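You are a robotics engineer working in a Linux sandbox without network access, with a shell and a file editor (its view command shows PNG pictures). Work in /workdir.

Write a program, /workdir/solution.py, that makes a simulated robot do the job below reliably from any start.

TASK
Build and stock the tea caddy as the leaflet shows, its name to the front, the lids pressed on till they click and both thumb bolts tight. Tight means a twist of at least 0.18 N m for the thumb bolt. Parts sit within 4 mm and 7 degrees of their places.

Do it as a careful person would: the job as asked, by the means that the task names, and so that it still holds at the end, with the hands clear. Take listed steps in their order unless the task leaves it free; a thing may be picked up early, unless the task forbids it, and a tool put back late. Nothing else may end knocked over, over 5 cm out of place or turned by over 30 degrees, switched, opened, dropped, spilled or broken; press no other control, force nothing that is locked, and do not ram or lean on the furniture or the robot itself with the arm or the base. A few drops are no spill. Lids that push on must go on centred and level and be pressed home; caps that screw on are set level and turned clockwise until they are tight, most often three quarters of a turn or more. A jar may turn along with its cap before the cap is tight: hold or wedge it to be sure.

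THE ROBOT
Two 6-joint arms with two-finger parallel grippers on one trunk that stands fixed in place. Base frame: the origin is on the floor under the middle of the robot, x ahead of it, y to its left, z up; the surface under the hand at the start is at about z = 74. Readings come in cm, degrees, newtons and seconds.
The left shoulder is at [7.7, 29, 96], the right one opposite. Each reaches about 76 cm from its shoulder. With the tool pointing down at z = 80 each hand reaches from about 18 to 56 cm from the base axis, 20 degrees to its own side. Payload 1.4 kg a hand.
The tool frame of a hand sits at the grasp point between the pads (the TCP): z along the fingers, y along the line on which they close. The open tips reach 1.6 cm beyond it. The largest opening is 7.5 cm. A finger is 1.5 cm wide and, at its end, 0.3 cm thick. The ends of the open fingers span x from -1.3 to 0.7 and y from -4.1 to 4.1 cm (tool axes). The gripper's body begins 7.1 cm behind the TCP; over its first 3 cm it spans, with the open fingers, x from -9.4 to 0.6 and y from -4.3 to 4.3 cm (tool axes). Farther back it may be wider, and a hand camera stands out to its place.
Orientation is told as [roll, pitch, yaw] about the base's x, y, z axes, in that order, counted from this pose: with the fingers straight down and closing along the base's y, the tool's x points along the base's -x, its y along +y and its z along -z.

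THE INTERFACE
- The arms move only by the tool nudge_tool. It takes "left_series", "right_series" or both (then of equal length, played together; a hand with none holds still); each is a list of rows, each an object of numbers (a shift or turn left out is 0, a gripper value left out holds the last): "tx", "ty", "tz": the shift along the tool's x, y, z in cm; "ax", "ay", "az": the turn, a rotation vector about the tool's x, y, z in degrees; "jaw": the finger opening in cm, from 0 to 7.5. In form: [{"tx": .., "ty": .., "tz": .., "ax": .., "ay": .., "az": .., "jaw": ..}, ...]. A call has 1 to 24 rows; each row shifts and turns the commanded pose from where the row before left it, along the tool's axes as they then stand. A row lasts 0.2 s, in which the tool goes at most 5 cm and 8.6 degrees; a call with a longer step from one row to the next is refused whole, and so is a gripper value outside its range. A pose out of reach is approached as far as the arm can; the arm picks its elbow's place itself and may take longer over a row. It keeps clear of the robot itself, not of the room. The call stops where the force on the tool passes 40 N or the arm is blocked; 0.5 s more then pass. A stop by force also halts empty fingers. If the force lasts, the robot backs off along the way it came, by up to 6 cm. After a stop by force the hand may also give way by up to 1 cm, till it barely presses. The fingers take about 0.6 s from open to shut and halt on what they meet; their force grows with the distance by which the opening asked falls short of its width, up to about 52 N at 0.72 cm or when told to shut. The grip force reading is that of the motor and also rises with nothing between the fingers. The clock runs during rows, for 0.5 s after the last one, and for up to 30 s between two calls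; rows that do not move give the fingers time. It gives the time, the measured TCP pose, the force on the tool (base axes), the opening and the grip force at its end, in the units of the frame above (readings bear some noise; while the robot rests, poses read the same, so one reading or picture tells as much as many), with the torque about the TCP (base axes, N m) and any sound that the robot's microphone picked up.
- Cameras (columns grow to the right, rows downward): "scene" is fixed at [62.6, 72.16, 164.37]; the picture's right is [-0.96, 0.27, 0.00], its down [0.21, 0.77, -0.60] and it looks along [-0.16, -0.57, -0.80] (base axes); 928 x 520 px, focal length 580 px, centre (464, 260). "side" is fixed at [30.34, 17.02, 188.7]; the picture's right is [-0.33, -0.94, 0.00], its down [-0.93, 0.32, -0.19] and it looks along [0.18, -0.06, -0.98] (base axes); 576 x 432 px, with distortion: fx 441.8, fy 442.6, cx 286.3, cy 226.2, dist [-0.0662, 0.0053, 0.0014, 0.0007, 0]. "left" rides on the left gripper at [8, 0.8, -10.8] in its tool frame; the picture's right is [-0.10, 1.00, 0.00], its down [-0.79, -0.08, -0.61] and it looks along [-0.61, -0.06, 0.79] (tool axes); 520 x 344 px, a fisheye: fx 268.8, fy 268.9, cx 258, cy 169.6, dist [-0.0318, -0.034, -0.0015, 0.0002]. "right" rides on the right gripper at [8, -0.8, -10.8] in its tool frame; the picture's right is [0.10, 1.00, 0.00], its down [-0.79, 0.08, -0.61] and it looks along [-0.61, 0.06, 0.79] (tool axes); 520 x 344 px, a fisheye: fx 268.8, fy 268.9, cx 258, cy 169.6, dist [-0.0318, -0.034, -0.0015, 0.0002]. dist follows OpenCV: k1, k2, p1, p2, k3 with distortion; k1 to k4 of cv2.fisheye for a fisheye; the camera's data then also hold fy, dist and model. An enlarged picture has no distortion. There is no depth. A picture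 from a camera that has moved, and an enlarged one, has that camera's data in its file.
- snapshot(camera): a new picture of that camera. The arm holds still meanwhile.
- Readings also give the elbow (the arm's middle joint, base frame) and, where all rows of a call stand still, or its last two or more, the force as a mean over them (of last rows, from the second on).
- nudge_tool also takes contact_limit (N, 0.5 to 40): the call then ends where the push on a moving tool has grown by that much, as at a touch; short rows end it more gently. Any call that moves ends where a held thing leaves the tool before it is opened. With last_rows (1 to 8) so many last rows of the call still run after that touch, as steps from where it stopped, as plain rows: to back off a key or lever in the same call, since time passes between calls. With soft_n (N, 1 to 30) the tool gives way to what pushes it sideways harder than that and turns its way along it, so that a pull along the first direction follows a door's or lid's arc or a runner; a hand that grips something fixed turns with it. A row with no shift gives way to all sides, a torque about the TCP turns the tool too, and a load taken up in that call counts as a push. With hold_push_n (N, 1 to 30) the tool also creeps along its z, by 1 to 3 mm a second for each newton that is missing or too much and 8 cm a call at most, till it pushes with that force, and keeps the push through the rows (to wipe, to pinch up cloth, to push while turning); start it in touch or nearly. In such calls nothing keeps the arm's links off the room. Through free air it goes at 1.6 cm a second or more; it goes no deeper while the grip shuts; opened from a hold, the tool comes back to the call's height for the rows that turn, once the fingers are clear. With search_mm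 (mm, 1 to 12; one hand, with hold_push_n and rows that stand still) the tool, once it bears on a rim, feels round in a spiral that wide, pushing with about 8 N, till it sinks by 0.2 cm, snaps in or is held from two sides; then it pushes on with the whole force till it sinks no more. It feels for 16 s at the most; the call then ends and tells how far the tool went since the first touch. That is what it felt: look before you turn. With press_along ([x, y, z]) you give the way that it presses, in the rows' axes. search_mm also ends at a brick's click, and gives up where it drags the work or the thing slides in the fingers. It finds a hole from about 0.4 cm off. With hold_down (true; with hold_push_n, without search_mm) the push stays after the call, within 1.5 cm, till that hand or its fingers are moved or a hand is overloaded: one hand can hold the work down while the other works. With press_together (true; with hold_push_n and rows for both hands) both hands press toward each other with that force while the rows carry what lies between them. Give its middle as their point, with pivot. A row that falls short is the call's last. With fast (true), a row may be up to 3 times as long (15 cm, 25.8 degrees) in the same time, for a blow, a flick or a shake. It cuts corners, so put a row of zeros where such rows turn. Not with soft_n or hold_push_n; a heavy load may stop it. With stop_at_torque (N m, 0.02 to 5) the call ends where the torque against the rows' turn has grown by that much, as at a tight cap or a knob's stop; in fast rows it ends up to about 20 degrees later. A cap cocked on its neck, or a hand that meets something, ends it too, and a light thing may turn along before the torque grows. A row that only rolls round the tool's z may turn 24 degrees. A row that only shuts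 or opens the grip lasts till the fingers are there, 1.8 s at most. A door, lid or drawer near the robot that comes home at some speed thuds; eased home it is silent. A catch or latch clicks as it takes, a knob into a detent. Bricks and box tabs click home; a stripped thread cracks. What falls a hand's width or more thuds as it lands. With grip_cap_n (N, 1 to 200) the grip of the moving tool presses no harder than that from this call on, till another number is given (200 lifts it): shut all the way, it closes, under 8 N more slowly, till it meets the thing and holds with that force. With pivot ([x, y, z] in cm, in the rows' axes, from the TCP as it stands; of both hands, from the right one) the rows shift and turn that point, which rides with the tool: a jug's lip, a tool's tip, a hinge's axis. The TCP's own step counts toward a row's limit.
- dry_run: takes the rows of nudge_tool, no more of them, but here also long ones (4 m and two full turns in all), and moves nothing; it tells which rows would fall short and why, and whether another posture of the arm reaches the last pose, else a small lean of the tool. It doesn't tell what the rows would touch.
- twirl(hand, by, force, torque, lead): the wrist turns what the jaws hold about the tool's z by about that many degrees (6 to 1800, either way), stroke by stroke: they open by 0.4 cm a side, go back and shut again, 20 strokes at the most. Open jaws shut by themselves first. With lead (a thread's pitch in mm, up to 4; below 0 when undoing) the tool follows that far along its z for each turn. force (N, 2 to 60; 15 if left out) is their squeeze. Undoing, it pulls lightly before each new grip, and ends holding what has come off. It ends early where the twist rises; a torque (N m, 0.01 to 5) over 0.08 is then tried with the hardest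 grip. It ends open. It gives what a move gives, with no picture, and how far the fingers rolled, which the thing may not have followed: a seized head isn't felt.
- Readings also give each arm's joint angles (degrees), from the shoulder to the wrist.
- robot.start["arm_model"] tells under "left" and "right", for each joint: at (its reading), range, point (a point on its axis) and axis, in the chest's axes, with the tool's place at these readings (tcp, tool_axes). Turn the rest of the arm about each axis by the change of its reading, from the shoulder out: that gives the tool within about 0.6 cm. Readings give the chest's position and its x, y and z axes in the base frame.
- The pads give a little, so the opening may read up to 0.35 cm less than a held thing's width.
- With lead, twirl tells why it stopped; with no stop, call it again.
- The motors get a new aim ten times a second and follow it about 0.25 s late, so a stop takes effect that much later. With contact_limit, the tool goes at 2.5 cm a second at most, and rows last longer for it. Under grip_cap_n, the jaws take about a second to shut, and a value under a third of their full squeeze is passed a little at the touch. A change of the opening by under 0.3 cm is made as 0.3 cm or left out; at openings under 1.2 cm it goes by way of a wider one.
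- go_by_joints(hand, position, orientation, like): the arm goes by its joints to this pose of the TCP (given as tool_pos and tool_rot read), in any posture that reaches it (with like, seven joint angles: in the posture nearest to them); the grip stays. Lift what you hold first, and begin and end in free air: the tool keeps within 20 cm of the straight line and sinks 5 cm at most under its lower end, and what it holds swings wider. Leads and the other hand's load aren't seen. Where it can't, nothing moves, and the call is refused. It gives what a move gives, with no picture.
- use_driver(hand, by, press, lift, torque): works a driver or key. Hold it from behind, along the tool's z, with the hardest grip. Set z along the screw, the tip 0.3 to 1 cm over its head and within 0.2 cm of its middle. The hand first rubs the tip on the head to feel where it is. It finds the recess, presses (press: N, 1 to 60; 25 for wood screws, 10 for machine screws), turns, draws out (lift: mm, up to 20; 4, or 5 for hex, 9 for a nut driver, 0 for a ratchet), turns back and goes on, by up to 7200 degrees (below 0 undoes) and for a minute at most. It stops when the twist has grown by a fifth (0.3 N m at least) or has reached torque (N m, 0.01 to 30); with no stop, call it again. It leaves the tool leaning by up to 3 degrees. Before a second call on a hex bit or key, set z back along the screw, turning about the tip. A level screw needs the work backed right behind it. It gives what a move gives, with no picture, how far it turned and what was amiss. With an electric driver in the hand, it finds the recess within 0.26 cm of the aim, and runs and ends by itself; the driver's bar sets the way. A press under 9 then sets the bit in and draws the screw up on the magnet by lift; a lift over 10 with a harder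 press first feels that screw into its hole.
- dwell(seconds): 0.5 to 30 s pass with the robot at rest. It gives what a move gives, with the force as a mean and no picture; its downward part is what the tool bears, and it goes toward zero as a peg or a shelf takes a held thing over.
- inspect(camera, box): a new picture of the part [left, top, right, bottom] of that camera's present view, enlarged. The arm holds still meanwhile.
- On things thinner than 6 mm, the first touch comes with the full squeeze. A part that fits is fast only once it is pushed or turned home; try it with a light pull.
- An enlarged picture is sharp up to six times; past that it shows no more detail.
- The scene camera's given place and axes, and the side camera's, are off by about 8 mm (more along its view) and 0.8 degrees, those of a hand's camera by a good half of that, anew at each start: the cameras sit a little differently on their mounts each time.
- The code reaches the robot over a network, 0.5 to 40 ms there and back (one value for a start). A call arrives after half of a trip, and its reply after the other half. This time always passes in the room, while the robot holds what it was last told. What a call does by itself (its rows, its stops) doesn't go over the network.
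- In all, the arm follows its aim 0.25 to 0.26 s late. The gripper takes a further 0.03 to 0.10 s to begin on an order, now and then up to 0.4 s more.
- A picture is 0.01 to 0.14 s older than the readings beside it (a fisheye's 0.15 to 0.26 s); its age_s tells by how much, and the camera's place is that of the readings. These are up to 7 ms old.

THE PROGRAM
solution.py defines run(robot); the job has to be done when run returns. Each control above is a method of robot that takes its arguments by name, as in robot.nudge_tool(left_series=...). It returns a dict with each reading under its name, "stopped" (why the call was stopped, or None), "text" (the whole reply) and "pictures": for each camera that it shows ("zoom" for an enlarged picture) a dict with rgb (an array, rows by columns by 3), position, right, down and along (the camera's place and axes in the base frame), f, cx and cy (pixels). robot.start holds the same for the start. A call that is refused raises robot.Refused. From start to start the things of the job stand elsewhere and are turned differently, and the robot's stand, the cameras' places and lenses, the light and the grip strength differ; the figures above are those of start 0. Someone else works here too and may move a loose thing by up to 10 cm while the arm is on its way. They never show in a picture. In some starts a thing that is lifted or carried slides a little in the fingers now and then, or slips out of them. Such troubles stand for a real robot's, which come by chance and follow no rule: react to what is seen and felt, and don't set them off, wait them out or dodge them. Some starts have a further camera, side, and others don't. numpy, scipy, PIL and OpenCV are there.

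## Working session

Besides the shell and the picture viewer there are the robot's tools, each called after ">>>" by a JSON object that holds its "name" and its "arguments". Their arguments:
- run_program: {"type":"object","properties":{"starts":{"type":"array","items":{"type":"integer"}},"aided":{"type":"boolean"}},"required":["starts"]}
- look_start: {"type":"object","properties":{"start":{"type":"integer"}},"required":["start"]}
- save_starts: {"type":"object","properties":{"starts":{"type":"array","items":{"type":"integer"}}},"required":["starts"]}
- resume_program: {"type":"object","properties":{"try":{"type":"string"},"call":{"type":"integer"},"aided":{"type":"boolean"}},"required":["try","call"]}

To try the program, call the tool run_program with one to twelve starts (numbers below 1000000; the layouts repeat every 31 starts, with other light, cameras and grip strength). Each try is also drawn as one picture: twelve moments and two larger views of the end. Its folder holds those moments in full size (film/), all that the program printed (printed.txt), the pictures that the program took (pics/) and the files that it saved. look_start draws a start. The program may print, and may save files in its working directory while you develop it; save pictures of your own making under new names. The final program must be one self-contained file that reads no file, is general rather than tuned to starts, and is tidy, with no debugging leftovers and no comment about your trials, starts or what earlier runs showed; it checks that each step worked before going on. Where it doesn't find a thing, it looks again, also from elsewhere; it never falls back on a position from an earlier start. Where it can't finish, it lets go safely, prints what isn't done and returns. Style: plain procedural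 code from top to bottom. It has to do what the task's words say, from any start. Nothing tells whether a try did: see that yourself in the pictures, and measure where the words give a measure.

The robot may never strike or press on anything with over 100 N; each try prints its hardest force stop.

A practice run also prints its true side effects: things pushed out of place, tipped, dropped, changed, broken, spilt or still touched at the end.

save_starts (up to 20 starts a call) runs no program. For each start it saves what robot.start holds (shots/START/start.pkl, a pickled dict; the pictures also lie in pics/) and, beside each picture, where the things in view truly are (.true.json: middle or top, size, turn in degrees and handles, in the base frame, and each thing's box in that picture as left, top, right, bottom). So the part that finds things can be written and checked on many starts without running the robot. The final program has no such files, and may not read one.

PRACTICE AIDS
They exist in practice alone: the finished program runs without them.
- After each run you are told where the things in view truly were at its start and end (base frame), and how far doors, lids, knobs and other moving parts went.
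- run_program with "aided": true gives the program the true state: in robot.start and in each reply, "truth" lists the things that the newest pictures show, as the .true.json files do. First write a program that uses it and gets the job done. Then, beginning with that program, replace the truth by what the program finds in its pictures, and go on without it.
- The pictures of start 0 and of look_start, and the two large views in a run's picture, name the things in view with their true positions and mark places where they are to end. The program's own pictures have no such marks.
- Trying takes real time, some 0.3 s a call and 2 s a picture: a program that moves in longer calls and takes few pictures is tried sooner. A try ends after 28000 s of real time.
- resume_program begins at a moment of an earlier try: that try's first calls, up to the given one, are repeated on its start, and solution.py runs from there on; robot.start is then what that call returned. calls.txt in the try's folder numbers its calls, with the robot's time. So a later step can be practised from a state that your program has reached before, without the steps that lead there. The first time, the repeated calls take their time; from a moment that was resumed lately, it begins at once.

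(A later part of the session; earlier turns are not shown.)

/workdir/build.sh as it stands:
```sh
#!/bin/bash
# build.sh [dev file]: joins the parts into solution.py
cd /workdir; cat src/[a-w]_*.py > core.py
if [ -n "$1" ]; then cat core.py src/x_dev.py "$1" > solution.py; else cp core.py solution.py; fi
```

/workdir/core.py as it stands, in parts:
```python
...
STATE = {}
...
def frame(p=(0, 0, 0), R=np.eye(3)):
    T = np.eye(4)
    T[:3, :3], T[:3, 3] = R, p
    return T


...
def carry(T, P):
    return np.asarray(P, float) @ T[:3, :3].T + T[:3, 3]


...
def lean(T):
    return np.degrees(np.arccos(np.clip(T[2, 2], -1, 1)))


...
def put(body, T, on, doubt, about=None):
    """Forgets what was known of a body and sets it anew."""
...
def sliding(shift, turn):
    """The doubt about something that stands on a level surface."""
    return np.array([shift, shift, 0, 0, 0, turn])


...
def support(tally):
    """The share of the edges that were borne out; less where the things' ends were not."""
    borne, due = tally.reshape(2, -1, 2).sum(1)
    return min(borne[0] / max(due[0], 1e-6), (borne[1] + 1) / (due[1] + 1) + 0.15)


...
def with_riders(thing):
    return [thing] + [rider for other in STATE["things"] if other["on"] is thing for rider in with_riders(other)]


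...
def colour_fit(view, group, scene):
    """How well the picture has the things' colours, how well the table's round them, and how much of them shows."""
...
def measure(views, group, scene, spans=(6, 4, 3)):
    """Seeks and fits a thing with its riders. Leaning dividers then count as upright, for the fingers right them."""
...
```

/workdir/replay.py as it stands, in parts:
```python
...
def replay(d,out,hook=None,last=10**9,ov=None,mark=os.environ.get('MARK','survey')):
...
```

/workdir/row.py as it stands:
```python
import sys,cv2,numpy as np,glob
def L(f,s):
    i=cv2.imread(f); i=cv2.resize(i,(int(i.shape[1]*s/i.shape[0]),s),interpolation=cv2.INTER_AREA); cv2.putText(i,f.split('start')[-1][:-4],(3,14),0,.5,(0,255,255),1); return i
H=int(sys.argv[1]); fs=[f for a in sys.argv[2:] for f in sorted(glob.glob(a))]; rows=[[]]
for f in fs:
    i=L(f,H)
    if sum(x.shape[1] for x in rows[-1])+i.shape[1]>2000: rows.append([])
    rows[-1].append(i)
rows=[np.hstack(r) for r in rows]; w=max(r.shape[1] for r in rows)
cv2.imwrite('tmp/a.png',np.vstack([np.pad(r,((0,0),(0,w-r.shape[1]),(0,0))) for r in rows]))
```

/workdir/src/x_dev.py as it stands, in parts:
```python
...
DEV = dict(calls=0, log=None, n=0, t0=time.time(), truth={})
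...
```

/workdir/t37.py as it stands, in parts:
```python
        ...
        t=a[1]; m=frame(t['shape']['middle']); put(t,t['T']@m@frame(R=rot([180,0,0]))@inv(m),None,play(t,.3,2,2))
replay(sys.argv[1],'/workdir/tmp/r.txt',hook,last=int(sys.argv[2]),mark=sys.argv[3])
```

```bash
cd /workdir; awk -F/ '$1>=318 && $1<=336' runs/034_start0/log.txt | cut -c1-200; echo; sed -n '/MARK 7 /,/MARK 8 /p' runs/034_start10/log.txt | cut -c1-200
```

```text
318/523   drive r 1  True dq [-0.1  -1.25  1.89 -0.82 -0.04 -0.03] eq [-0.12  0.77 -0.75  0.06  0.04  0.03] e [ 0.02 -0.17 -0.4 ] F [ 3.  0. -2.] o 0.0
319/524   drive r 1  True dq [ 0.12 -0.81  0.82 -0.09 -0.04 -0.03] eq [ 0.09  0.78 -0.78  0.16  0.07  0.15] e [-0.01  0.09 -0.43] F [ 3.  0. -1.] o 0.0
320/529   drive r 21 T True dq [ -0.05  -7.62  18.45 -10.98  -0.03  -0.14] eq [-0.22 -0.01 -0.23 -1.05  0.04 -0.64] e [ 0.37 -0.28  0.59] F [ 4.  0. -1.] o 0.0
321/531   drive r 4  True dq [-0.02 -4.4   1.8   2.6  -0.02 -0.01] eq [ 0.04  0.22 -0.28 -0.03  0.02 -0.1 ] e [ 0.06  0.05 -0.04] F [ 4.  0. -2.] o 0.0
322/531 look#64 creamer 0.90  ri0.90/67 d [ 0.66 -0.78  0.    0.    0.   -0.09] at [ 40.5   26.09   0.    -0.     0.   122.71] 
322/531 PLAN creamer inf 0s
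324/542   drive r 27  True dq [ -0.08  10.68 -22.67  13.15  -0.08   0.76] eq [-0.12  0.16 -1.24  1.85 -0.02 -0.04] e [ 0.03 -0.17  0.03] F [-3. -0.  1.] o 0.0
325/542   register ['right'] False 0.68 of 9
325/542 look#65 creamer 0.84  ri0.84/69 d [ 0.18 -0.22  0.    0.    0.    0.05] at [ 40.6   26.35   0.    -0.     0.   122.75] 
326/544   drive r 3  True dq [ 0.04  6.69 -8.31  0.96 -0.07 -0.02] eq [ 0.    0.81 -0.94  0.31  0.14  0.06] e [ 0.   -0.05 -0.41] F [2. 0. 0.] o 0.0
327/544   TEXT nudge_tool the right forearm leant on something, up to 6 N
327/549   drive r 19 T True dq [  0.06 -14.99  33.79 -18.96  -0.1   -0.03] eq [ 0.02 -0.37  1.01 -2.36  0.02 -0.45] e [0.23 0.01 0.56] F [-5. -0.  2.] o 0.0
328/550   drive r 3  True dq [-0.02 -4.42  1.77  2.65 -0.02 -0.01] eq [-0.05  0.35  0.06 -0.8  -0.04 -0.01] e [ 0.04 -0.05 -0.17] F [ 1.  0. -2.] o 0.0
329/550 look#66 creamer 0.89  ri0.89/67 d [ 0.61 -0.39  0.    0.    0.   -0.53] at [ 40.54  25.5    0.    -0.     0.   122.24] 
329/550 PLAN creamer inf 1s
331/563   drive r 27  True dq [  0.05  10.62 -23.8   15.2    0.09   0.53] eq [-0.13 -0.26  0.21 -0.41 -0.16 -0.02] e [ 0.13 -0.12  0.25] F [-2. -0.  1.] o 0.0
332/563   register ['right'] False 0.75 of 7
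332/563 look#67 creamer 0.84  ri0.84/85 d [ 0.08 -0.17  0.    0.    0.    0.13] at [ 40.64  25.66   0.    -0.     0.   122.37] 
333/564   drive r 3  True dq [ 0.    5.01 -5.48  1.07 -0.03 -0.03] eq [ 0.01  0.47 -1.46  1.15 -0.02  0.11] e [0.08 0.01 0.12] F [ 0.  2. -0.] o 0.0
334/569   drive r 21 T True dq [  0.05 -12.2   29.36 -17.33   0.08  -0.09] eq [-0.09  0.06 -0.2  -1.56 -0.04 -0.43] e [ 0.41 -0.1   0.66] F [ 6. -0. -2.] o 0.0
335/571   drive r 4  True dq [-0.02 -4.4   1.72  2.68 -0.02 -0.01] eq [ 0.05  0.28  0.23 -0.71  0.    0.01] e [-0.02  0.06 -0.25] F [ 3.  1. -1.] o 0.0
336/571 look#68 creamer 0.87  ri0.87/69 d [ 0.78 -0.47  0.    0.    0.   -0.6 ] at [ 40.56  25.01   0.    -0.     0.   121.79] 
336/571 PLAN creamer inf 1s

367/544 MARK 7 real 1244
371/544   find bar True [33.29 21.5 ] [33.32 21.43]
371/544   find long rack True [39.75 21.77] [39.44 21.83]
371/544   find black tea True [69.48 44.76] [69.44 44.89]
371/544   find camomile True [56.87 40.48] [56.75 40.58]
371/544   find lid False [38.26 42.19] 
371/544   find lid True [50.33 52.6 ] [50.36 52.47]
371/544 PLAN black tea 1.8 left [-15.  50.  -0.] [ 0.   -0.    6.51] direct 0s
373/557   drive l 24  True dq [-37.82  19.84 -40.79 -14.97   4.99  47.41] eq [ 0.56 -0.57  0.84 -0.27  0.24 -0.02] e [ 0.02 -0.63  0.17] F [-5. -2. -1.] o 7.5
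374/557   register ['left'] False 0.00 of 0
374/557 look#75 black tea 0.89  le0.89/31 d [-0.06 -0.25  0.    0.    0.    0.  ] at [-26.83  16.62   0.    -0.    -0.    92.15] 
375/560   drive l 6  True dq [ -0.28   2.01   8.54 -10.37   0.1    0.4 ] eq [-0.04  0.65 -1.16  0.79 -0.1  -0.22] e [ 0.06  0.03 -0.17] F [-1. -0.  2.] o 7.5
376/560   register ['left'] False 0.98 of 9
376/560 look#76 black tea 0.91  le0.91/70 d [0.13 0.19 0.   0.   0.   0.  ] at [-27.02  16.73   0.    -0.    -0.    92.15] 
377/561   drive l 1  True dq [-0.14  0.74 -0.65 -0.14  0.01  0.07] eq [ 0.11  0.46 -0.69  0.28 -0.01 -0.14] e [ 0.12 -0.09 -0.11] F [-4. -1.  0.] o 7.5
378/562   drive l 1  True dq [-0.11 -0.48  0.71 -0.29  0.01  0.14] eq [ 0.08  0.25 -0.07 -0.05  0.08  0.13] e [ 0.01 -0.08 -0.22] F [ 4.  1. -0.] o 7.5
379/563   drive l 4  True dq [-0.09  1.75  2.17 -4.05 -0.08 -0.13] eq [ 0.01 -0.37  0.39  0.17 -0.04 -0.  ] e [-0.12 -0.06  0.08] F [-0. -1.  0.] o 7.5
381/566   drive l 3  True dq [ 0.   -1.23 -1.05  2.29  0.    0.  ] eq [ 0.09  0.59 -0.26  1.18 -0.03 -0.02] e [-0.38 -0.24 -0.75] F [ 5.  2. -2.] o 4.98
382/566 look#77 black tea 0.82  le0.82/80 d [-0.06 -0.    0.15  0.05  0.11 -0.  ] at [-26.72  16.1    0.66  -0.34   1.21  91.91] true [-26.38  16.19   0.6 ] yaw 158 tilt 2
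383/572   drive l 23  True dq [ 21.9  -43.58  66.47 -29.33  25.98  24.44] eq [-0.12  0.21  0.63  0.07  0.17 -0.18] e [-0.38  0.15 -0.49] F [ 0.  0. -1.] o 4.98
386/572 look#78 black tea 0.84  le0.88/73 sc0.80/131 ri0.92/44 d [-0.12  0.04  0.1  -0.33 -0.38 -0.  ] at [ -8.89   2.17   5.77   0.07   1.04 105.49] true [-8.79  2.29  5.6 ] yaw 172 tilt 1
387/572 look#79 tray 0.96  le0.96/224 d [ 0.   -0.08  0.   -0.   -0.    0.34] at [ 0.  0.  0. -0.  0.  0.] 
388/576   drive l 2  True dq [ 0.21  2.51  0.58 -4.01  0.12 -0.14] eq [-0.11  0.2  -0.15  0.18 -0.08 -0.16] e [ 0.01  0.08 -0.11] F [0. 1. 0.] o 4.98
389/577   drive l 1  True dq [ 0.12 -0.21  0.19 -0.2   0.12  0.19] eq [-0.11  0.14 -0.14  0.12 -0.12 -0.12] e [ 0.02  0.06 -0.06] F [ 2. -0. -1.] o 4.98
390/578   drive l 1  True dq [ 0.11 -0.14  0.14 -0.12  0.12  0.12] eq [-0.09  0.12 -0.12  0.11 -0.11 -0.11] e [ 0.01  0.05 -0.06] F [ 1.  0. -1.] o 4.98
393/578 look#80 black tea 0.80  le0.86/63 sc0.73/124 ri0.91/49 d [-0.03  0.01 -0.01 -0.02  0.15  0.  ] at [ -8.85   2.76   4.32   0.11   0.3  105.43] true [-8.8   2.79  4.2 ] yaw 171 tilt 1
394/581   drive l 1  True dq [ 0.09  0.01  0.02 -0.36 -0.28 -0.2 ] eq [ 0.12  0.02 -0.07  0.17  0.04  0.07] e [-0.02 -0.09 -0.02] F [ 0.  0. -2.] o 4.98
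395/582   drive l 1  True dq [-0.12 -0.02  0.07 -0.17 -0.03 -0.06] eq [ 0.04  0.07 -0.1  -0.24  0.17  0.05] e [0.13 0.01 0.07] F [-0.  1. -1.] o 4.98
396/583   drive l 1  True dq [-0.03 -0.07  0.1   0.25 -0.16 -0.04] eq [ 0.03  0.03  0.64 -0.26 -0.07  0.09] e [-0.31 -0.04 -0.34] F [ 1. -0. -1.] o 4.98
397/584   drive l 1  True dq [-0.03 -0.03 -0.63  0.26  0.08 -0.08] eq [ 0.03  0.06  0.51 -0.25  0.07 -0.05] e [-0.24  0.01 -0.29] F [-1.  1. -2.] o 4.98
398/585   drive l 1  True dq [-0.03 -0.06 -0.51  0.25 -0.06  0.05] eq [ 0.1  -0.04  0.26 -0.21 -0.04 -0.09] e [-0.09 -0.09 -0.07] F [-1.  0. -2.] o 4.98
401/585 look#81 black tea 0.81  le0.93/63 sc0.71/124 ri0.91/50 d [ 0.   -0.   -0.01 -0.02  0.04  0.  ] at [ -8.58   2.78   4.3   -0.01   0.08 104.83] true [-8.5  2.8  4.2] yaw 171 tilt 0
402/588   drive l 1  True dq [-0.11  0.04 -0.3   0.19  0.07  0.01] eq [-0.12  0.01  0.1  -0.24 -0.02  0.09] e [ 0.02  0.08 -0.  ] F [ 1.  0. -2.] o 4.98
403/589   drive l 1  True dq [ 0.12 -0.01 -0.1   0.24  0.02 -0.09] eq [ 0.18  0.06  0.02 -0.2  -0.06 -0.1 ] e [ 0.04 -0.16 -0.  ] F [-1. -1. -1.] o 4.98
404/590   drive l 1  True dq [-0.18 -0.05 -0.02  0.2   0.06  0.11] eq [-0.12 -0.03  0.05  0.24  0.05  0.11] e [-0.1   0.11 -0.07] F [ 1. -1. -2.] o 4.98
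405/591   drive l 1  True dq [ 0.12  0.03 -0.05 -0.24 -0.05 -0.11] eq [ 0.14 -0.01  0.04  0.15  0.01 -0.18] e [-0.08 -0.1  -0.05] F [-0. -0. -2.] o 4.98
406/592   drive l 1  True dq [-0.14  0.01 -0.04 -0.15 -0.01  0.18] eq [-0.22 -0.03 -0.    0.19 -0.21 -0.03] e [-0.05  0.13 -0.02] F [-1.  0. -1.] o 4.98
409/592 look#82 black tea 0.82  le0.94/62 sc0.73/124 ri0.91/52 d [-0.01  0.    0.    0.01 -0.   -0.  ] at [ -8.59   2.82   4.39   0.02   0.14 104.77] true [-8.51  2.9   4.2 ] yaw 171 tilt 0
410/595   drive l 4 T True dq [-0.09  1.94  0.83 -2.92  0.11  0.07] eq [ 0.03 -0.88 -0.48  0.92  0.13 -0.02] e [0.18 0.01 0.76] F [-2.  0.  3.] o 4.98
411/595   TEXT nudge_tool the left tool went since the first touch: [-0.13, -0.03, -0.2]
411/614   press 8 {'search_mm': 4} [-0.17  0.16 -2.98] [-2.0, 0.3, 8.0]
414/614 look#83 black tea 0.86  le0.96/29 sc0.85/81 ri0.82/31 d [-1.14  0.33  0.18  2.62 10.14  0.09] at [ -8.68   3.03   1.27  -0.98  -0.37 105.3 ] true [-8.61  3.    1.2 ] yaw 169 tilt 0
415/617   drive l 1 T True dq [ 0.3   0.67 -0.25  0.19  0.41 -0.73] eq [-0.2  -0.17  0.33 -1.25 -0.44  0.54] e [ 0.17 -0.01  0.37] F [-6.  1. 14.] o 4.98
416/617   TEXT nudge_tool stopped in row 1 (left hand): the force on the tool passed its limit at 40 N (the readings are from after the stop); the commanded pose is now the measured one
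417/620   drive l 5  True dq [-0.01 -7.91 -0.79  8.71 -0.01 -0.01] eq [ 0.02 -0.01 -0.01  0.7  -0.1  -0.03] e [-0.21  0.02 -0.25] F [ 0.  0. -2.] o 5.96
418/620 look#84 black tea 0.87  le0.87/48 d [ 0.06 -0.03  0.03  0.24  0.49  0.  ] at [ -8.69   2.97   1.23   0.24   0.49 105.  ] true [-8.71  3.1   1.2 ] yaw 169 tilt 0
418/620 MARK 8 real 1457
```

```bash
cd /workdir; sed -n '/MARK 1 /,/MARK 2 /p' runs/034_start10/log.txt | grep -v "drive" | cut -c1-220; sed -n '/MARK 17 /,/MARK 18 /p' runs/034_start10/log.txt | grep -v "drive" | cut -c1-200
```

```text
106/167 MARK 1 real 384
106/167 PLAN short divider 4.5 right [-3. 30. -0.] [ 2.6 -0.   2.2] [59.27 -3.58 74.4 ] 3s
108/174   find bar True [33.32 21.51] [33.28 21.49]
108/174   find lid False [38.24 41.69] 
110/180 look#18 short divider 0.97  ri0.97/194 d [-0.   -0.03  0.01 -0.05  0.1  -0.07] at [ 30.19   8.22   0.4   -0.     0.   -91.  ] true [30.14  8.06  0.4 ] yaw -1 tilt 0
112/183 look#19 short divider 0.90  ri0.95/160 d [ 0. -0.  0.  0.  0. -0.] at [ 30.16   8.29   0.4   -0.     0.   -90.84] true [30.14  8.06  0.4 ] yaw -1 tilt 0
120/189 look#20 short divider 0.78  ri0.65/10 le0.92/129 sc0.69/180 d [-0.   -0.05  0.01 -0.27 -0.14  0.48] at [ 30.12   8.21   2.61  -0.25   0.14 -90.58] true [30.14  8.06  2.6 ] yaw -1 tilt 0
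124/195 look#21 short divider 0.71  ri0.74/11 le0.56/99 sc0.78/225 d [-0.03  0.01 -0.07 -0.33 -0.26 -0.15] at [ 21.75   8.62   3.49  -0.6    0.05 -91.21] true [21.82  8.47  3.5 ] yaw -2 tilt 0
125/195 look#22 short rack 0.97  ri0.97/142 d [ 0.02 -0.04  0.    0.    0.    0.21] at [ 25.94   8.32   0.    -0.    -0.   179.26] true [25.93  8.11  0.4 ] yaw -1 tilt 0
133/203 look#23 short divider 0.71  ri0.71/11 le0.65/102 sc0.74/173 d [ 0.01  0.    0.03 -0.15  0.07 -0.07] at [ 21.56   8.67   1.88  -0.35   0.65 -90.87] true [21.62  8.46  1.9 ] yaw -1 tilt 1
140/208 look#24 short divider 0.63 x2 ri0.73/11 sc0.57/195 le0.74/96 d [ 0.   -0.01  0.   -0.07 -0.01 -0.02] at [ 21.75   8.28   1.41  -0.12   0.05 -91.01] true [21.83  8.17  1.4 ] yaw -1 tilt 1
142/212   TEXT nudge_tool the right tool went since the first touch: [0.03, 0.03, -0.2]
142/230   press 8 {'search_mm': 4} [ 0.12  0.37 -0.72] [-1.7, -2.4, 8.4]
145/230 look#25 short divider 0.77  ri0.72/4 sc0.72/108 le0.86/72 d [ 0.36 -0.   -0.32 -0.01 -8.49 -0.09] at [ 21.31   8.88   0.37  -4.18   0.28 -91.9 ] true [21.41  8.75  0.4 ] yaw -2 tilt 3
151/238   register ['right'] True 0.57 of 385
151/238 look#26 short divider 0.05 x2 ri0.05/17 d [ 0.  0. -0. -0. -0.  0.] at [ 21.64   8.86   0.4   -0.     0.   -91.7 ] true [21.88  6.57  0.4 ] yaw 2 tilt 0
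155/238   find short rack True [59.47 -7.7 ] [57.77 -7.93]
155/238   find coffee True [44.94 -8.32] [45.01 -8.27]
155/238   find lid True [45.53 42.85] [45.46 42.76]
155/238   find lid True [38.27 41.7 ] [38.32 42.01]
155/238 PLAN short divider 1.8 left [ 0. 35.  0.] [2.6  0.   2.21] direct 1s
161/256 look#27 short divider 0.98  le0.98/192 d [ 0.   -0.01  0.    0.84 -0.   -0.01] at [ 21.98   6.83   0.4   -0.     0.   -87.6 ] true [21.88  6.57  0.4 ] yaw 2 tilt 0
163/258 look#28 short divider 0.90  le0.90/163 d [ 0.  0.  0. -0. -0. -0.] at [ 21.98   6.86   0.4   -0.     0.   -87.76] true [21.88  6.57  0.4 ] yaw 2 tilt 0
171/265 look#29 short divider 0.80  le0.36/10 ri0.84/116 sc0.80/175 d [-0.1  -0.02  0.17 -0.87 -0.01  0.12] at [ 21.82   6.95   2.24  -1.36  -0.31 -87.55] true [21.98  6.67  2.2 ] yaw 2 tilt 0
175/271   register ['scene'] True 0.58 of 842
175/271 look#30 short divider 0.88  le0.85/13 sc0.94/165 ri0.78/82 d [ 0.05 -0.04  0.07 -0.09 -0.6   0.27] at [ -0.02  -0.07   6.34  -0.15  -0.25 -89.84] true [ 0.  -0.1  6.2] yaw -1 tilt 1
176/271 look#31 tray 0.85  le0.85/463 d [ 0.03 -0.06  0.    0.   -0.    0.18] at [0. 0. 0. 0. 0. 0.] 
184/279   register ['scene'] True 0.57 of 880
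184/279 look#32 short divider 0.78  le0.63/13 sc0.80/167 ri0.74/80 d [ 0.03  0.   -0.09 -0.03  0.23  0.03] at [ -0.    -0.05   4.34   0.07   0.24 -89.92] true [ 0.  -0.1  4.3] yaw -1 tilt 1
190/296 look#33 short divider 0.93  le0.93/30 d [-0.    0.04 -0.01 -0.11 -0.16 -0.32] at [  0.04   0.     1.19  -0.11  -0.16 -90.32] true [0.  0.  1.2] yaw 0 tilt 0
190/296 MARK 2 real 652
756/1083 MARK 17 real 2373
756/1083 PLAN bolt 3.9 right [-2. 45. -0.] [ 0.    0.   13.47] [51.18  4.37 76.3 ] 1s
760/1095 look#159 bolt 0.86  ri0.86/81 d [-0.    0.01  0.02 -0.07 -0.06  0.  ] at [ 46.61  11.18   0.5   -0.1   -0.09 -29.81] 
762/1098 look#160 bolt 0.83  ri0.83/119 d [-0.    0.    0.02  0.13  0.11 -0.  ] at [ 46.61  11.13   0.52   0.03   0.02 -30.15] 
771/1109 look#161 bolt 0.98  ri0.98/54 d [ 0.07  0.12  0.14  0.81 -0.01  0.  ] at [ 46.82  10.62  11.05   0.28  -0.63 -30.05] 
775/1114 look#162 bolt 0.86  ri0.99/54 le0.69/100 sc0.99/75 d [ 0.02 -0.02 -0.01 -0.57 -0.44  0.01] at [14.57  0.29 15.86 -0.64 -1.11 14.79] 
776/1114 look#163 tray 0.74  ri0.74/127 d [-0.07 -0.17 -0.   -0.   -0.    0.56] at [0. 0. 0. 0. 0. 0.] 
782/1120 look#164 bolt 0.84  ri1.00/54 le0.74/98 sc0.74/72 d [-0.07  0.12 -0.02  0.3   0.11 -0.  ] at [14.13  0.01 14.13 -0.14  0.16 15.42] 
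789/1132 look#165 bolt 0.79  ri0.74/15 le0.75/39 sc0.86/29 d [0.02 0.01 0.05 0.13 0.09 0.  ] at [14.22  0.02  2.35  0.13  0.09 15.  ] 
789/1132 PLAN bolt 1.3 left [-32.  35.  -0.] [ 0.   -0.   13.46] direct 0s
794/1146 look#166 bolt 0.97  le0.97/42 d [ 0.01  0.    0.01 -0.03  0.11  0.  ] at [14.21  0.01  2.31 -0.03  0.11 15.  ] 
796/1148 look#167 bolt 0.63 x2 le0.63/120 d [ 0.01 -0.    0.01  0.06  0.2   0.  ] at [14.22  0.01  2.32  0.04  0.31 15.  ] 
801/1158 look#168 bolt 0.83  le0.83/47 d [ 0.14  0.18  0.02  1.12 -0.92 -0.  ] at [14.18  0.18 14.91  0.57 -0.39 14.77] 
805/1162 look#169 bolt 0.88  le0.85/57 sc0.94/105 si0.66/15 d [ 0.35  0.31 -0.07  0.95 -1.04  0.  ] at [-13.99   0.16  15.81   0.82  -0.82  45.82] 
806/1162 look#170 tray 0.45 x2 le0.45/63 d [-0.03 -0.02  0.   -0.    0.   -0.06] at [0. 0. 0. 0. 0. 0.] 
810/1162   find tray False [51.54 18.64] 
814/1175   find tray False [51.54 18.64] 
818/1184   find tray False [51.54 18.64] 
820/1191   find tray False [51.54 18.63] 
822/1198   find tray False [51.53 18.63] 
824/1203   find tray False [51.54 18.63] 
826/1210   find tray True [51.54 18.63] [51.09 18.78]
830/1213 look#171 bolt 0.88  le0.76/57 sc0.96/100 si0.81/16 d [ 0.   -0.01  0.   -0.08  0.1   0.  ] at [-14.12  -0.19  15.82  -0.09  -0.19  44.96] 
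831/1213 look#172 tray 0.60 x2 le0.60/87 d [-0.01  0.15  0.    0.   -0.    0.78] at [0. 0. 0. 0. 0. 0.] 
836/1218 look#173 bolt 0.89  le0.78/55 sc0.99/96 si0.67/15 d [ 0.01  0.01 -0.02 -0.06  0.11  0.  ] at [-14.31  -0.11  14.19  -0.07   0.08  45.19] 
844/1224 look#174 bolt 0.90  le0.81/53 sc0.99/98 si0.67/15 d [-0.08 -0.07 -0.   -0.28  0.28 -0.  ] at [-14.2   -0.11  14.03  -0.7    0.46  45.89] 
850/1236 look#175 bolt 0.71  le0.98/15 sc0.59/35 d [-0.    0.01  0.04 -0.16  0.01 -0.  ] at [-14.21   0.01   2.34  -0.16   0.01  45.  ] 
850/1236 MARK 18 real 2681
```

```bash
cd /workdir; cat src/f_find.py; python3 row.py 520 runs/034_start10/ov/170_0.jpg runs/034_start10/ov/172_0.jpg
```

```text
# ---------------------------------------------------------------- finding things

GRID_STEP = 0.8
GRID = np.stack(np.meshgrid(np.arange(12, 92, GRID_STEP), np.arange(-72, 76, GRID_STEP), [TABLE], indexing="ij"),
                -1)[:, :, 0]


def likeness(a, b):
    """How alike two colours are (0 to 1), going more by hue than by brightness."""
    d = np.log(np.asarray(a) + 0.06) - np.log(np.asarray(b) + 0.06)
    return np.exp(-0.5 * (((d[..., 0] - d[..., 1]) / 0.17) ** 2 + ((d[..., 2] - d[..., 1]) / 0.27) ** 2
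                          + (d.mean(-1) / 0.45) ** 2))


def with_riders(thing):
    return [thing] + [rider for other in STATE["things"] if other["on"] is thing for rider in with_riders(other)]


def is_held(thing):
    return thing["on"] is not None and thing["on"]["kind"] == "hand"


def base_of(thing):
    """The thing that this one stands in, or itself."""
    return base_of(thing["on"]) if thing["on"] and not is_held(thing) else thing


def corners_of(thing, grow=0.0):
    model = thing["shape"]
    return carry(thing["T"], list(itertools.product(*zip(model["low"] - grow, model["high"] + grow))))


def middle_of(thing):
    return carry(thing["T"], thing["shape"]["middle"])


def has_fallen(thing):
    return thing["on"] is None and lean(thing["T"]) > 25


def lying_poses(thing):
    """The poses, over a level surface, in which a thing lies when it has fallen over."""
    points = surface(thing["shape"])[:, :3]
    return [frame(-UP * (points @ rot(turn)[2]).min(), rot(turn)) for turn in LYING.get(thing["kind"], ())]


def colour_fit(view, group, scene):
    """How well the picture has the things' colours, how well the table's round them, and how much of them shows."""
    eye = view["camera"]["T"][:3, 3]
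    corners = np.vstack([corners_of(thing, 1.2) for thing in group])
    low, high = corners.min(0), corners.max(0)
    P = low + (high - low) * np.random.default_rng(0).random((900, 3))
    uv, rays = project(view, P), unit(P - eye)
    paint, owner = render(group + scene, eye, rays)
    like = likeness(sample(view["image"], uv[None])[0], paint)
    usable = in_picture(view, uv) & np.isfinite(like)
    on_it, round_it = usable & (owner >= 0) & (owner < len(group)), usable & (owner < 0)
    whole = cast(group, eye, rays)[1] >= 0
    return (like[on_it].sum() / max(on_it.sum(), 1), (like[round_it].sum() + 1) / (round_it.sum() + 1),
            on_it.sum() / max(whole.sum(), 1))


def patch_of(thing, rest):
    """The middle and the size of the patch of colour that a thing makes when it rests in this pose."""
    model = thing["shape"]
    if lean(rest):
        corners = carry(rest, model["solids"][0]["corners"])
        return corners.mean(0), np.ptp(corners, axis=0)
    middle = {"stand": (0, 5.5, 0.75), "sugar": (0, 0, 1)}.get(thing["kind"], (0, 0, 0.4))
    return middle * np.array([1, 1, model["high"][2]]), model["high"] - model["low"]


def patches(view, thing, rest, scene, near):
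    """Places on the table where the picture has a patch of the thing's colour and size, with the patch's heading."""
    model, eye = thing["shape"], view["camera"]["T"][:3, 3]
    middle, size = patch_of(thing, rest)
    white = thing["kind"] == "sugar"
    P = GRID + UP * middle[2]
    uv = project(view, P)
    image = sample(view["image"], uv)
    free = in_picture(view, uv) & (norm(GRID - near[0]) < near[1] + size[0] if near else True)
    paint, owner = render(scene, eye, unit(P[free] - eye))
    free[free] = (owner < 0) | (likeness(image[free], paint) < 0.3) & (lean(rest) > 0)
    like = (free * likeness(image, 0.85 * np.array(COLOUR[model["solids"][0]["colour"]]))).astype(np.float32)
    if white:
        # On the white table this carton stands out only by its bright top.
        level = cv2.morphologyEx(image.mean(-1), cv2.MORPH_CLOSE, np.ones((3, 3)))
        ring = cv2.dilate(level, cv2.circle(np.zeros((15, 15), np.uint8), (7, 7), 7, 1))
        like *= np.clip((level - cv2.blur(ring, (3, 3))) / 0.15 + 0.2, 0, 1)
    half = int((size[:2].max() / 2 + 4.5) / GRID_STEP)
    offsets = GRID_STEP * np.stack(np.meshgrid(*[np.arange(-half, half + 1)] * 2, [0], indexing="ij"), -1)[:, :, 0]
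    yaws = np.arange(0, 180, 10) if size[0] > 1.5 * size[1] else [0]
    scores = []
    for yaw in yaws:
        beyond = (np.abs(offsets @ rot([0, 0, yaw])) - size / 2).max(-1)
        core, rim = beyond < 0.3, (beyond > 2.5) & (beyond < 4.2)
        scores.append(cv2.filter2D(like, -1, (core / core.sum() - rim / rim.sum()).astype(np.float32)))
    best, spots = np.max(scores, axis=0), []
    while len(spots) < (8 if white else 5) and best.max() > 0.07:
        at = np.unravel_index(best.argmax(), best.shape)
        spots.append((GRID[at], yaws[np.argmax([score[at] for score in scores])] if len(yaws) > 1 else None))
        best[norm(GRID - GRID[at]) < max(4, 0.4 * size[0])] = 0
    return spots


def guesses(view, thing, rest, scene, near):
    """Poses at which the edges of the thing, resting so, roughly show in the view, with a score for each."""
    found_poses, eye, middle = [], view["camera"]["T"][:3, 3], patch_of(thing, rest)[0]
    symmetry = 360 if lean(rest) else thing["shape"]["symmetry"]
    members = [(inv(thing["T"]) @ rider["T"], rider["shape"]) for rider in with_riders(thing)]
    shifts = np.array([(x, y, 0) for x in np.arange(-3.6, 3.7, 0.6) for y in np.arange(-3.6, 3.7, 0.6)])
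    spots = patches(view, thing, rest, scene, near)
    for spot, yaw in list(spots) if lean(rest) else ():
        # What has fallen may lie on the thing that shows behind it.
        ray = unit(spot + middle[2] * UP - eye)
        height = (eye + ray * cast(scene, eye, ray[None])[0])[2] - TABLE
        spots += [(spot + ray * height / ray[2], yaw)] if 0.5 < height < RIM + 0.5 else []
    for spot, yaw in spots:
        blur = int(np.clip(round(0.3 * view["focal"][0] / norm(spot - eye)), 1, 5))
        tried = []
        for turn in np.arange(0, max(symmetry, 1), 15) if yaw is None else yaw + np.array([-5, 0, 5]):
            T = spin(turn, spot) @ frame(middle * [-1, -1, 0]) @ rest
            group = [dict(T=T @ local, shape=model) for local, model in members]
            found = edges(view, group, group + scene)
            amount = found["weight"].sum()
            if amount > 2:
                found = thinned(found, 70)
                score = agreement(view, found, edge_points(group, found) + shifts[:, None], blur)
                tried.append((score.max(), amount, frame(shifts[score.argmax()]) @ T))
        tried.sort(key=lambda guess: -guess[0] * guess[1] ** 0.5)
        found_poses += [(score, T) for score, _, T in tried[:2 if symmetry == 360 else 1]]
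    return found_poses


def in_rack(thing):
    return thing["on"] is not None and thing["on"]["kind"].endswith("rack")


def tip_in_rack(divider, tip):
    """Sets a divider into the nearest slot of its rack, leaning by so much."""
    slot = min(HOLDERS[divider["kind"]][1], key=lambda slot: norm((slot - divider["local"])[:3, 3]))
    T = divider["on"]["T"] @ slot @ frame(UP / 3, rot([tip, 0, 0])) @ frame(-UP / 3)
    put(divider, T, divider["on"], np.array([0.05, 0.05, 0.05, 3, 0.5, 0.3]))


def find_leans(views, group, scene):
    """In its rack a divider stands upright or leans over to either side: takes for each what the views show."""
    for divider in filter(in_rack, group):
        scores = {}
        for tip in (0, -RACK_LEAN, RACK_LEAN):
            tip_in_rack(divider, tip)
            shown = [(view, edges(view, [divider], scene)) for view in views]
            scores[tip] = sum(agreement(view, found, edge_points([divider], found)[None], 3)[0]
                              for view, found in shown if len(found["uv"]) >= 10)
        tip_in_rack(divider, max(scores, key=scores.get))


def measure(views, group, scene, spans=(6, 4, 3)):
    """Seeks and fits a thing with its riders. Leaning dividers then count as upright, for the fingers right them."""
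    find_leans(views, group, scene)
    seek(views, group, scene)
    find_leans(views, group, scene)
    tally = fit(views, group, scene, spans)
    for divider in filter(in_rack, group):
        tip_in_rack(divider, 0)
    return tally


def try_pose(thing, T, view, scene):
    """Fits the thing to the view from about T. Gives how much the picture then looks like it (0 to 1)."""
    group = with_riders(thing)
    doubt = [1, 1, 0.5, 6, 6, 7] if lean(T) > 25 else sliding(1.0, 6 if thing["shape"]["symmetry"] else 0)
    put(thing, T, None, doubt, frame(carry(T, thing["shape"]["middle"])))
    tally = measure([view], group, group + scene, (4, 3))
    colour, table, shown = colour_fit(view, group, scene)
    return support(tally) * min(colour / 0.45, 1) * min(table / 0.55, 1) * min(shown / 0.7, 1)


def find(thing, views):
    """Looks for a thing: where it was, round there, and lying down; or anywhere if it is new. True if it is found."""
    group = with_riders(thing)
    scene, before, place = whole_scene(group), remember(), thing["T"][:3, 3]
    best, after = 0.72, None
    if thing["known"] and views:
        view = max(views, key=lambda view: edges(view, group, group + scene)["weight"].sum())
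        if try_pose(thing, thing["T"], view, scene) > 0.62:
            after = remember()
        recall(before)
    searches = [([np.eye(4)], (place, 13)), (lying_poses(thing), (place, 30))]
    for rests, near in searches if thing["known"] else [([np.eye(4)], None)]:
        ranked = [(*guess, view) for view in views for rest in rests if not after
                  for guess in guesses(view, thing, rest, scene, near)]
        for _, T, view in sorted(ranked, key=lambda guess: -guess[0])[:4]:
            thing["sunk"] = 0
            score = try_pose(thing, T, view, scene)
            if score > best:
                best, after = score, remember()
            recall(before)
            if best > 0.85:
                break
    if after:
        recall(after)
        for member in group:
            member.update(known=True, lost=False)
    return bool(after)


def backdrop(but=()):
    """The things that stand where they were last seen."""
    return [thing for thing in known(but) if not base_of(thing)["lost"] and base_of(thing)["on"] is None]


def register(view, but=()):
    """Fits the standing things to a new view, and marks those that are gone. False if the view would not fit."""
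    things, scene, before, camera = backdrop(but), whole_scene(), remember(), view["camera"]
    if not things:
        return False
    tries = []
    for nudged in (False, True) if camera["on"]["on"] else (False,):
        for thing in things:
            if thing["on"] is None:
                loosen(thing, sliding(0.05, 0.2) * (8 if nudged else 1 if camera["on"]["on"] else 0))
        if nudged:
            loosen(camera["on"]["on"], 2 * LOOK_DOUBT)
        seek([view], things, scene)
        tally = fit([view], things, scene)
        tries.append((support(tally) - 0.08 * nudged, tally, remember()))
        recall(before)
        if support(tally) > 0.7:
            break
    score, tally, after = max(tries, key=FIRST)
    if tally[1, ..., 0].sum() < 10 or score < 0.48:
        return False
    recall(after)
    camera["placed"] = True
    for thing, borne, due in zip(things, *tally[:, 0, :, 0]):
        if thing["on"] is None and due > 10 and borne < 0.25 * due:
            thing["lost"] = True
    return True


def calibrate_camera(hand, views):
    """Finds where a hand's camera sits from the outline of the open fingers in its pictures."""
    fingers = [new_body("fingers", np.eye(4), hand, shape=finger_shape(hand["opening"]))]
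    before, tries = remember(), []
    for view in views:
        seek([view], fingers, fingers)
        tries.append((support(fit(views, fingers, fingers, (4, 3, 3))), remember()))
        recall(before)
    score, after = max(tries, key=FIRST)
    recall(after)
    return score
```

View /workdir/tmp/a.png

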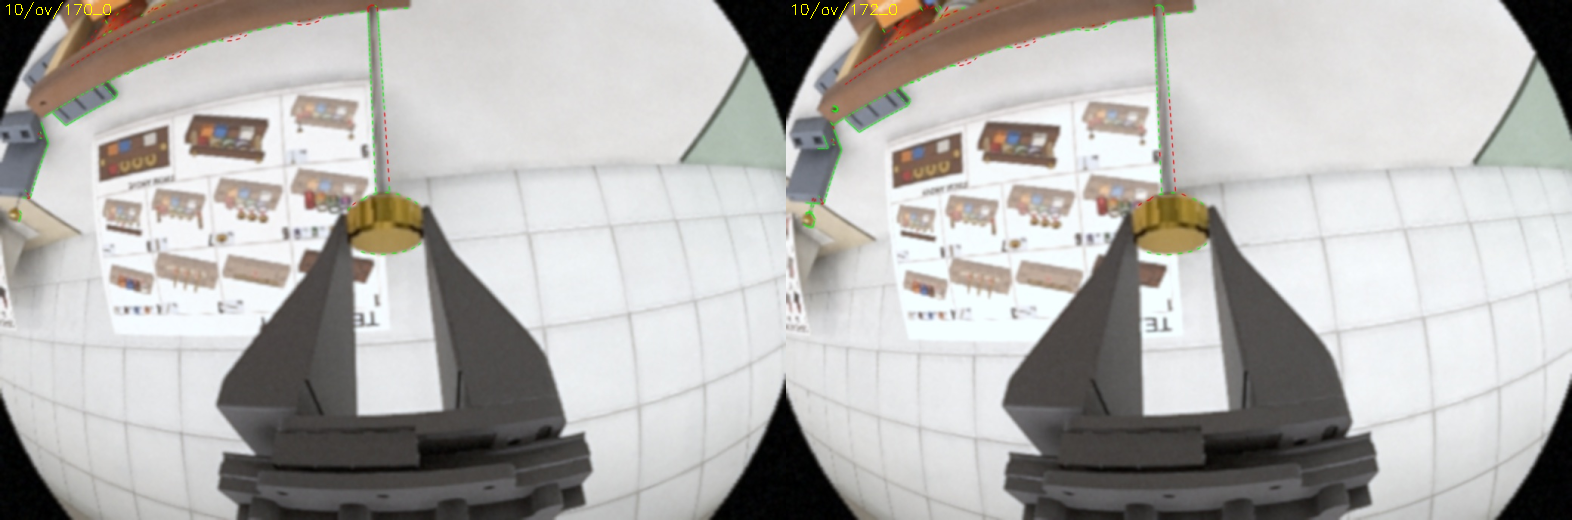

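```bash
cd /workdir; cat replay.py | head -60
```

```text
"""replay.py run_dir [from_look to_look]: reruns the recorded filter operations with the present core."""
import sys,os
src=open('/workdir/core.py').read()
for ch in os.environ.get('CH','').split('&&'):
    if ch: a,b=ch.split('=>'); assert a in src,a; src=src.replace(a,b)
exec(src); exec(open('/workdir/src/x_dev.py').read())
def unpacked(r): return dict(r,pictures={n:dict(p,rgb=cv2.imdecode(p['rgb'],cv2.IMREAD_UNCHANGED)) for n,p in r['pictures'].items()})
class Fake:
    def __getattr__(s,n):
        def f(**k):
            for i,(m,c,r) in enumerate(s.left):
                if m==n and c==k.get('camera'):
                    del s.left[i]
                    if r.get('truth'): DEV['truth']=r['truth']
                    return unpacked(r)
            raise KeyError((n,k.get('camera')))
        return f
fake=Fake(); VIEWS={}
def side_views(hand,focus):
    out=[]
    for m,c,r in list(fake.left):
        if m=='inspect':
            cam=STATE['cameras'][c]; put(cam,cam['on']['T'],cam['on'],VIEW_DOUBT,frame(focus.mean(0))); out.append(make_view(fake.inspect(camera=c)['pictures']['zoom'],cam))
    return out
def decode(x):
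    if isinstance(x,tuple) and len(x)==2 and isinstance(x[0],str): return STATE['bodies'][x[1]] if x[0]=='body' else VIEWS.get(x[1]) or START_VIEWS[0]
    if isinstance(x,dict): return {k:decode(v) for k,v in x.items()}
    if isinstance(x,list): return [decode(v) for v in x]
    return x
def replay(d,out,hook=None,last=10**9,ov=None,mark=os.environ.get('MARK','survey')):
    f=open(d+'/rec.pkl','rb'); op=pickle.load(f); fake.start=unpacked(op['start']); DEV.update(depth=1,n=0,log=open(out,'w'),ovdir='/workdir/tmp/'); os.makedirs('/workdir/tmp/ov',exist_ok=True)
    first=0
    if mark and os.path.exists(d+f'/state_{mark}.pkl'): load(d+f'/state_{mark}.pkl'); STATE['robot']=fake; first=DEV['calls']
    elif op['path']: load(op['path']); STATE['robot']=fake; take_readings(fake.start)
    else: set_up(fake)
    starts={n:c['whole'] for n,c in STATE['cameras'].items()}
    while True:
        try: op=pickle.load(f)
        except EOFError: break
        if op['looks']>=last: break
        if op['calls']<first or op['calls']==first and first and op['name'] in ('put','loosen','search','put_in','register'): continue
        DEV['calls'],DEV['n']=op['calls'],op['looks']; DEV['ov']=bool(ov) and ov[0]<=op['looks']+1<=ov[1]; fake.left=list(op['replies'])
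        for t,(s,dn,l) in zip(STATE['things'],op['flags']): t.update(sunk=s,done=dn)
        for h,(ho,p) in zip(STATE['hands'].values(),op['hands']): h.update(holds=decode(ho),parked=p)
        if op['name']=='calibrate_camera': START_VIEWS[:]=[starts[decode(op['args'][0])['side']]]
        a,k=decode(op['args']),decode(op['kw'])
        for h,w in zip(STATE['hands'].values(),op.get('widths',())): h['width']=w
        if op['name']=='take_hold' and 'widths' not in op: a[0]['width']=GRIPS[a[1]['kind']][0]
        try: r=globals()[op['name']](*a,**k)
        except Dropped: r=None
        if op['name']=='take_view':
            VIEWS[op['n']]=r
            for n in [n for n in VIEWS if n<op['n']-12]: del VIEWS[n]
        if hook: hook(op,a,r)
START_VIEWS=[None]
if __name__=='__main__':
    a=[int(x) for x in sys.argv[2:]]; replay(sys.argv[1],'/workdir/tmp/replay_%s.txt'%os.path.basename(sys.argv[1].rstrip('/')),last=a[1] if a else 10**9,ov=a)
```

```bash
cd /workdir; ./build.sh e2.py; cat > t44.py <<'EOF'
import sys
exec(open('replay.py').read().split("if __name__")[0])
def try_pose(thing, T, view, scene):
    group = with_riders(thing)
    doubt = [1, 1, 0.5, 6, 6, 7] if lean(T) > 25 else sliding(1.0, 6 if thing["shape"]["symmetry"] else 0)
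    put(thing, T, None, doubt, frame(carry(T, thing["shape"]["middle"])))
    tally = measure([view], group, group + scene, (4, 3))
    colour, table, shown = colour_fit(view, group, scene)
    s=support(tally) * min(colour / 0.45, 1) * min(table / 0.55, 1) * min(shown / 0.7, 1)
    if thing['kind']=='tray': print(DEV['calls'],[n for n,c in STATE['cameras'].items() if c is view['camera']],T[:2,3],'->',thing['T'][:2,3],'sup %.2f of %.0f col %.2f tab %.2f shown %.2f = %.2f'%(support(tally),tally[1,...,0].sum(),colour,table,shown,s),flush=True)
    return s
replay('runs/034_start10','tmp/r.txt',last=171,mark='17')
EOF
OMP_NUM_THREADS=1 python3 t44.py 2>&1 | cut -c1-150
```

```text
810 ['scene'] [51.54 18.64] -> [51.06 18.77] sup 0.56 of 262 col 0.53 tab 0.84 shown 1.00 = 0.56
810 ['right'] [53.2 18.4] -> [51.35 18.81] sup 0.45 of 116 col 0.49 tab 0.88 shown 0.69 = 0.44
810 ['side'] [51.2 18.8] -> [51.13 18.63] sup 0.37 of 275 col 0.53 tab 0.95 shown 1.00 = 0.37
810 ['scene'] [53.6 18.6] -> [51.14 18.8 ] sup 0.33 of 273 col 0.41 tab 0.83 shown 1.00 = 0.30
810 ['side'] [52.  36.8] -> [52.57 36.05] sup 0.23 of 179 col 0.43 tab 0.89 shown 0.65 = 0.20
814 ['scene'] [51.54 18.64] -> [51.07 18.76] sup 0.56 of 262 col 0.53 tab 0.84 shown 1.00 = 0.56
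814 ['scene'] [52.4 18.6] -> [51.12 18.81] sup 0.33 of 273 col 0.40 tab 0.83 shown 1.00 = 0.30
814 ['side'] [51.2 18.2] -> [51.14 18.6 ] sup 0.37 of 267 col 0.53 tab 0.95 shown 1.00 = 0.37
814 ['right'] [61.2 16.2] -> [60.71 15.96] sup 0.10 of 159 col 0.35 tab 0.73 shown 0.87 = 0.08
814 ['right'] [90.6 -0. ] -> [90.95 -1.71] sup 0.26 of 131 col 0.27 tab 0.80 shown 0.74 = 0.15
818 ['scene'] [51.54 18.64] -> [51.05 18.76] sup 0.56 of 262 col 0.53 tab 0.84 shown 1.00 = 0.56
818 ['right'] [53.2 17.8] -> [51.44 18.73] sup 0.47 of 108 col 0.52 tab 0.90 shown 0.64 = 0.43
818 ['scene'] [53.6 18.6] -> [51.14 18.79] sup 0.33 of 272 col 0.40 tab 0.83 shown 1.00 = 0.30
818 ['side'] [51.2 18.2] -> [51.13 18.6 ] sup 0.37 of 271 col 0.53 tab 0.95 shown 1.00 = 0.37
818 ['side'] [52.6 36.2] -> [52.64 35.99] sup 0.23 of 184 col 0.42 tab 0.89 shown 0.65 = 0.20
820 ['right'] [51.54 18.63] -> [51.08 18.75] sup 0.80 of 148 col 0.61 tab 0.97 shown 0.49 = 0.56
820 ['right'] [47.4 20.8] -> [47.67 21.04] sup 0.26 of 192 col 0.22 tab 0.90 shown 0.84 = 0.13
820 ['right'] [67.4 52.4] -> [67.47 52.79] sup 0.19 of 166 col 0.14 tab 0.83 shown 0.87 = 0.06
820 ['right'] [57.8 42.2] -> [58.33 41.61] sup 0.16 of 133 col 0.25 tab 0.87 shown 0.86 = 0.09
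820 ['right'] [61.2 66. ] -> [60.82 66.09] sup 0.08 of 181 col 0.14 tab 0.70 shown 0.98 = 0.03
822 ['right'] [51.53 18.63] -> [51.25 18.81] sup 0.93 of 7 col 0.00 tab 0.97 shown 0.00 = 0.00
822 ['right'] [82.   7.8] -> [81.75  7.53] sup 0.19 of 206 col 0.16 tab 0.85 shown 0.85 = 0.07
822 ['right'] [65.  -0.4] -> [64.58 -0.56] sup 0.15 of 195 col 0.12 tab 0.83 shown 0.72 = 0.04
822 ['right'] [90.6 -3. ] -> [90.58 -2.58] sup 0.20 of 212 col 0.18 tab 0.86 shown 0.98 = 0.08
822 ['right'] [71.6 -3.4] -> [70.34 -2.86] sup 0.14 of 219 col 0.11 tab 0.86 shown 0.92 = 0.04
824 ['right'] [51.54 18.63] -> [51.17 18.71] sup 0.71 of 65 col 0.73 tab 0.89 shown 0.28 = 0.28
824 ['right'] [91.2 -0. ] -> [91.08  0.3 ] sup 0.23 of 156 col 0.25 tab 0.85 shown 0.86 = 0.12
824 ['right'] [55.6 16.4] -> [55.16 16.9 ] sup 0.28 of 76 col 0.60 tab 0.87 shown 0.42 = 0.17
824 ['right'] [81.4  2.8] -> [81.81  2.3 ] sup 0.25 of 234 col 0.19 tab 0.86 shown 0.93 = 0.10
824 ['right'] [78.8 11.6] -> [78.67 10.8 ] sup 0.14 of 281 col 0.18 tab 0.85 shown 0.99 = 0.05
826 ['right'] [51.54 18.63] -> [51.09 18.78] sup 0.70 of 106 col 0.62 tab 0.90 shown 0.65 = 0.65
```

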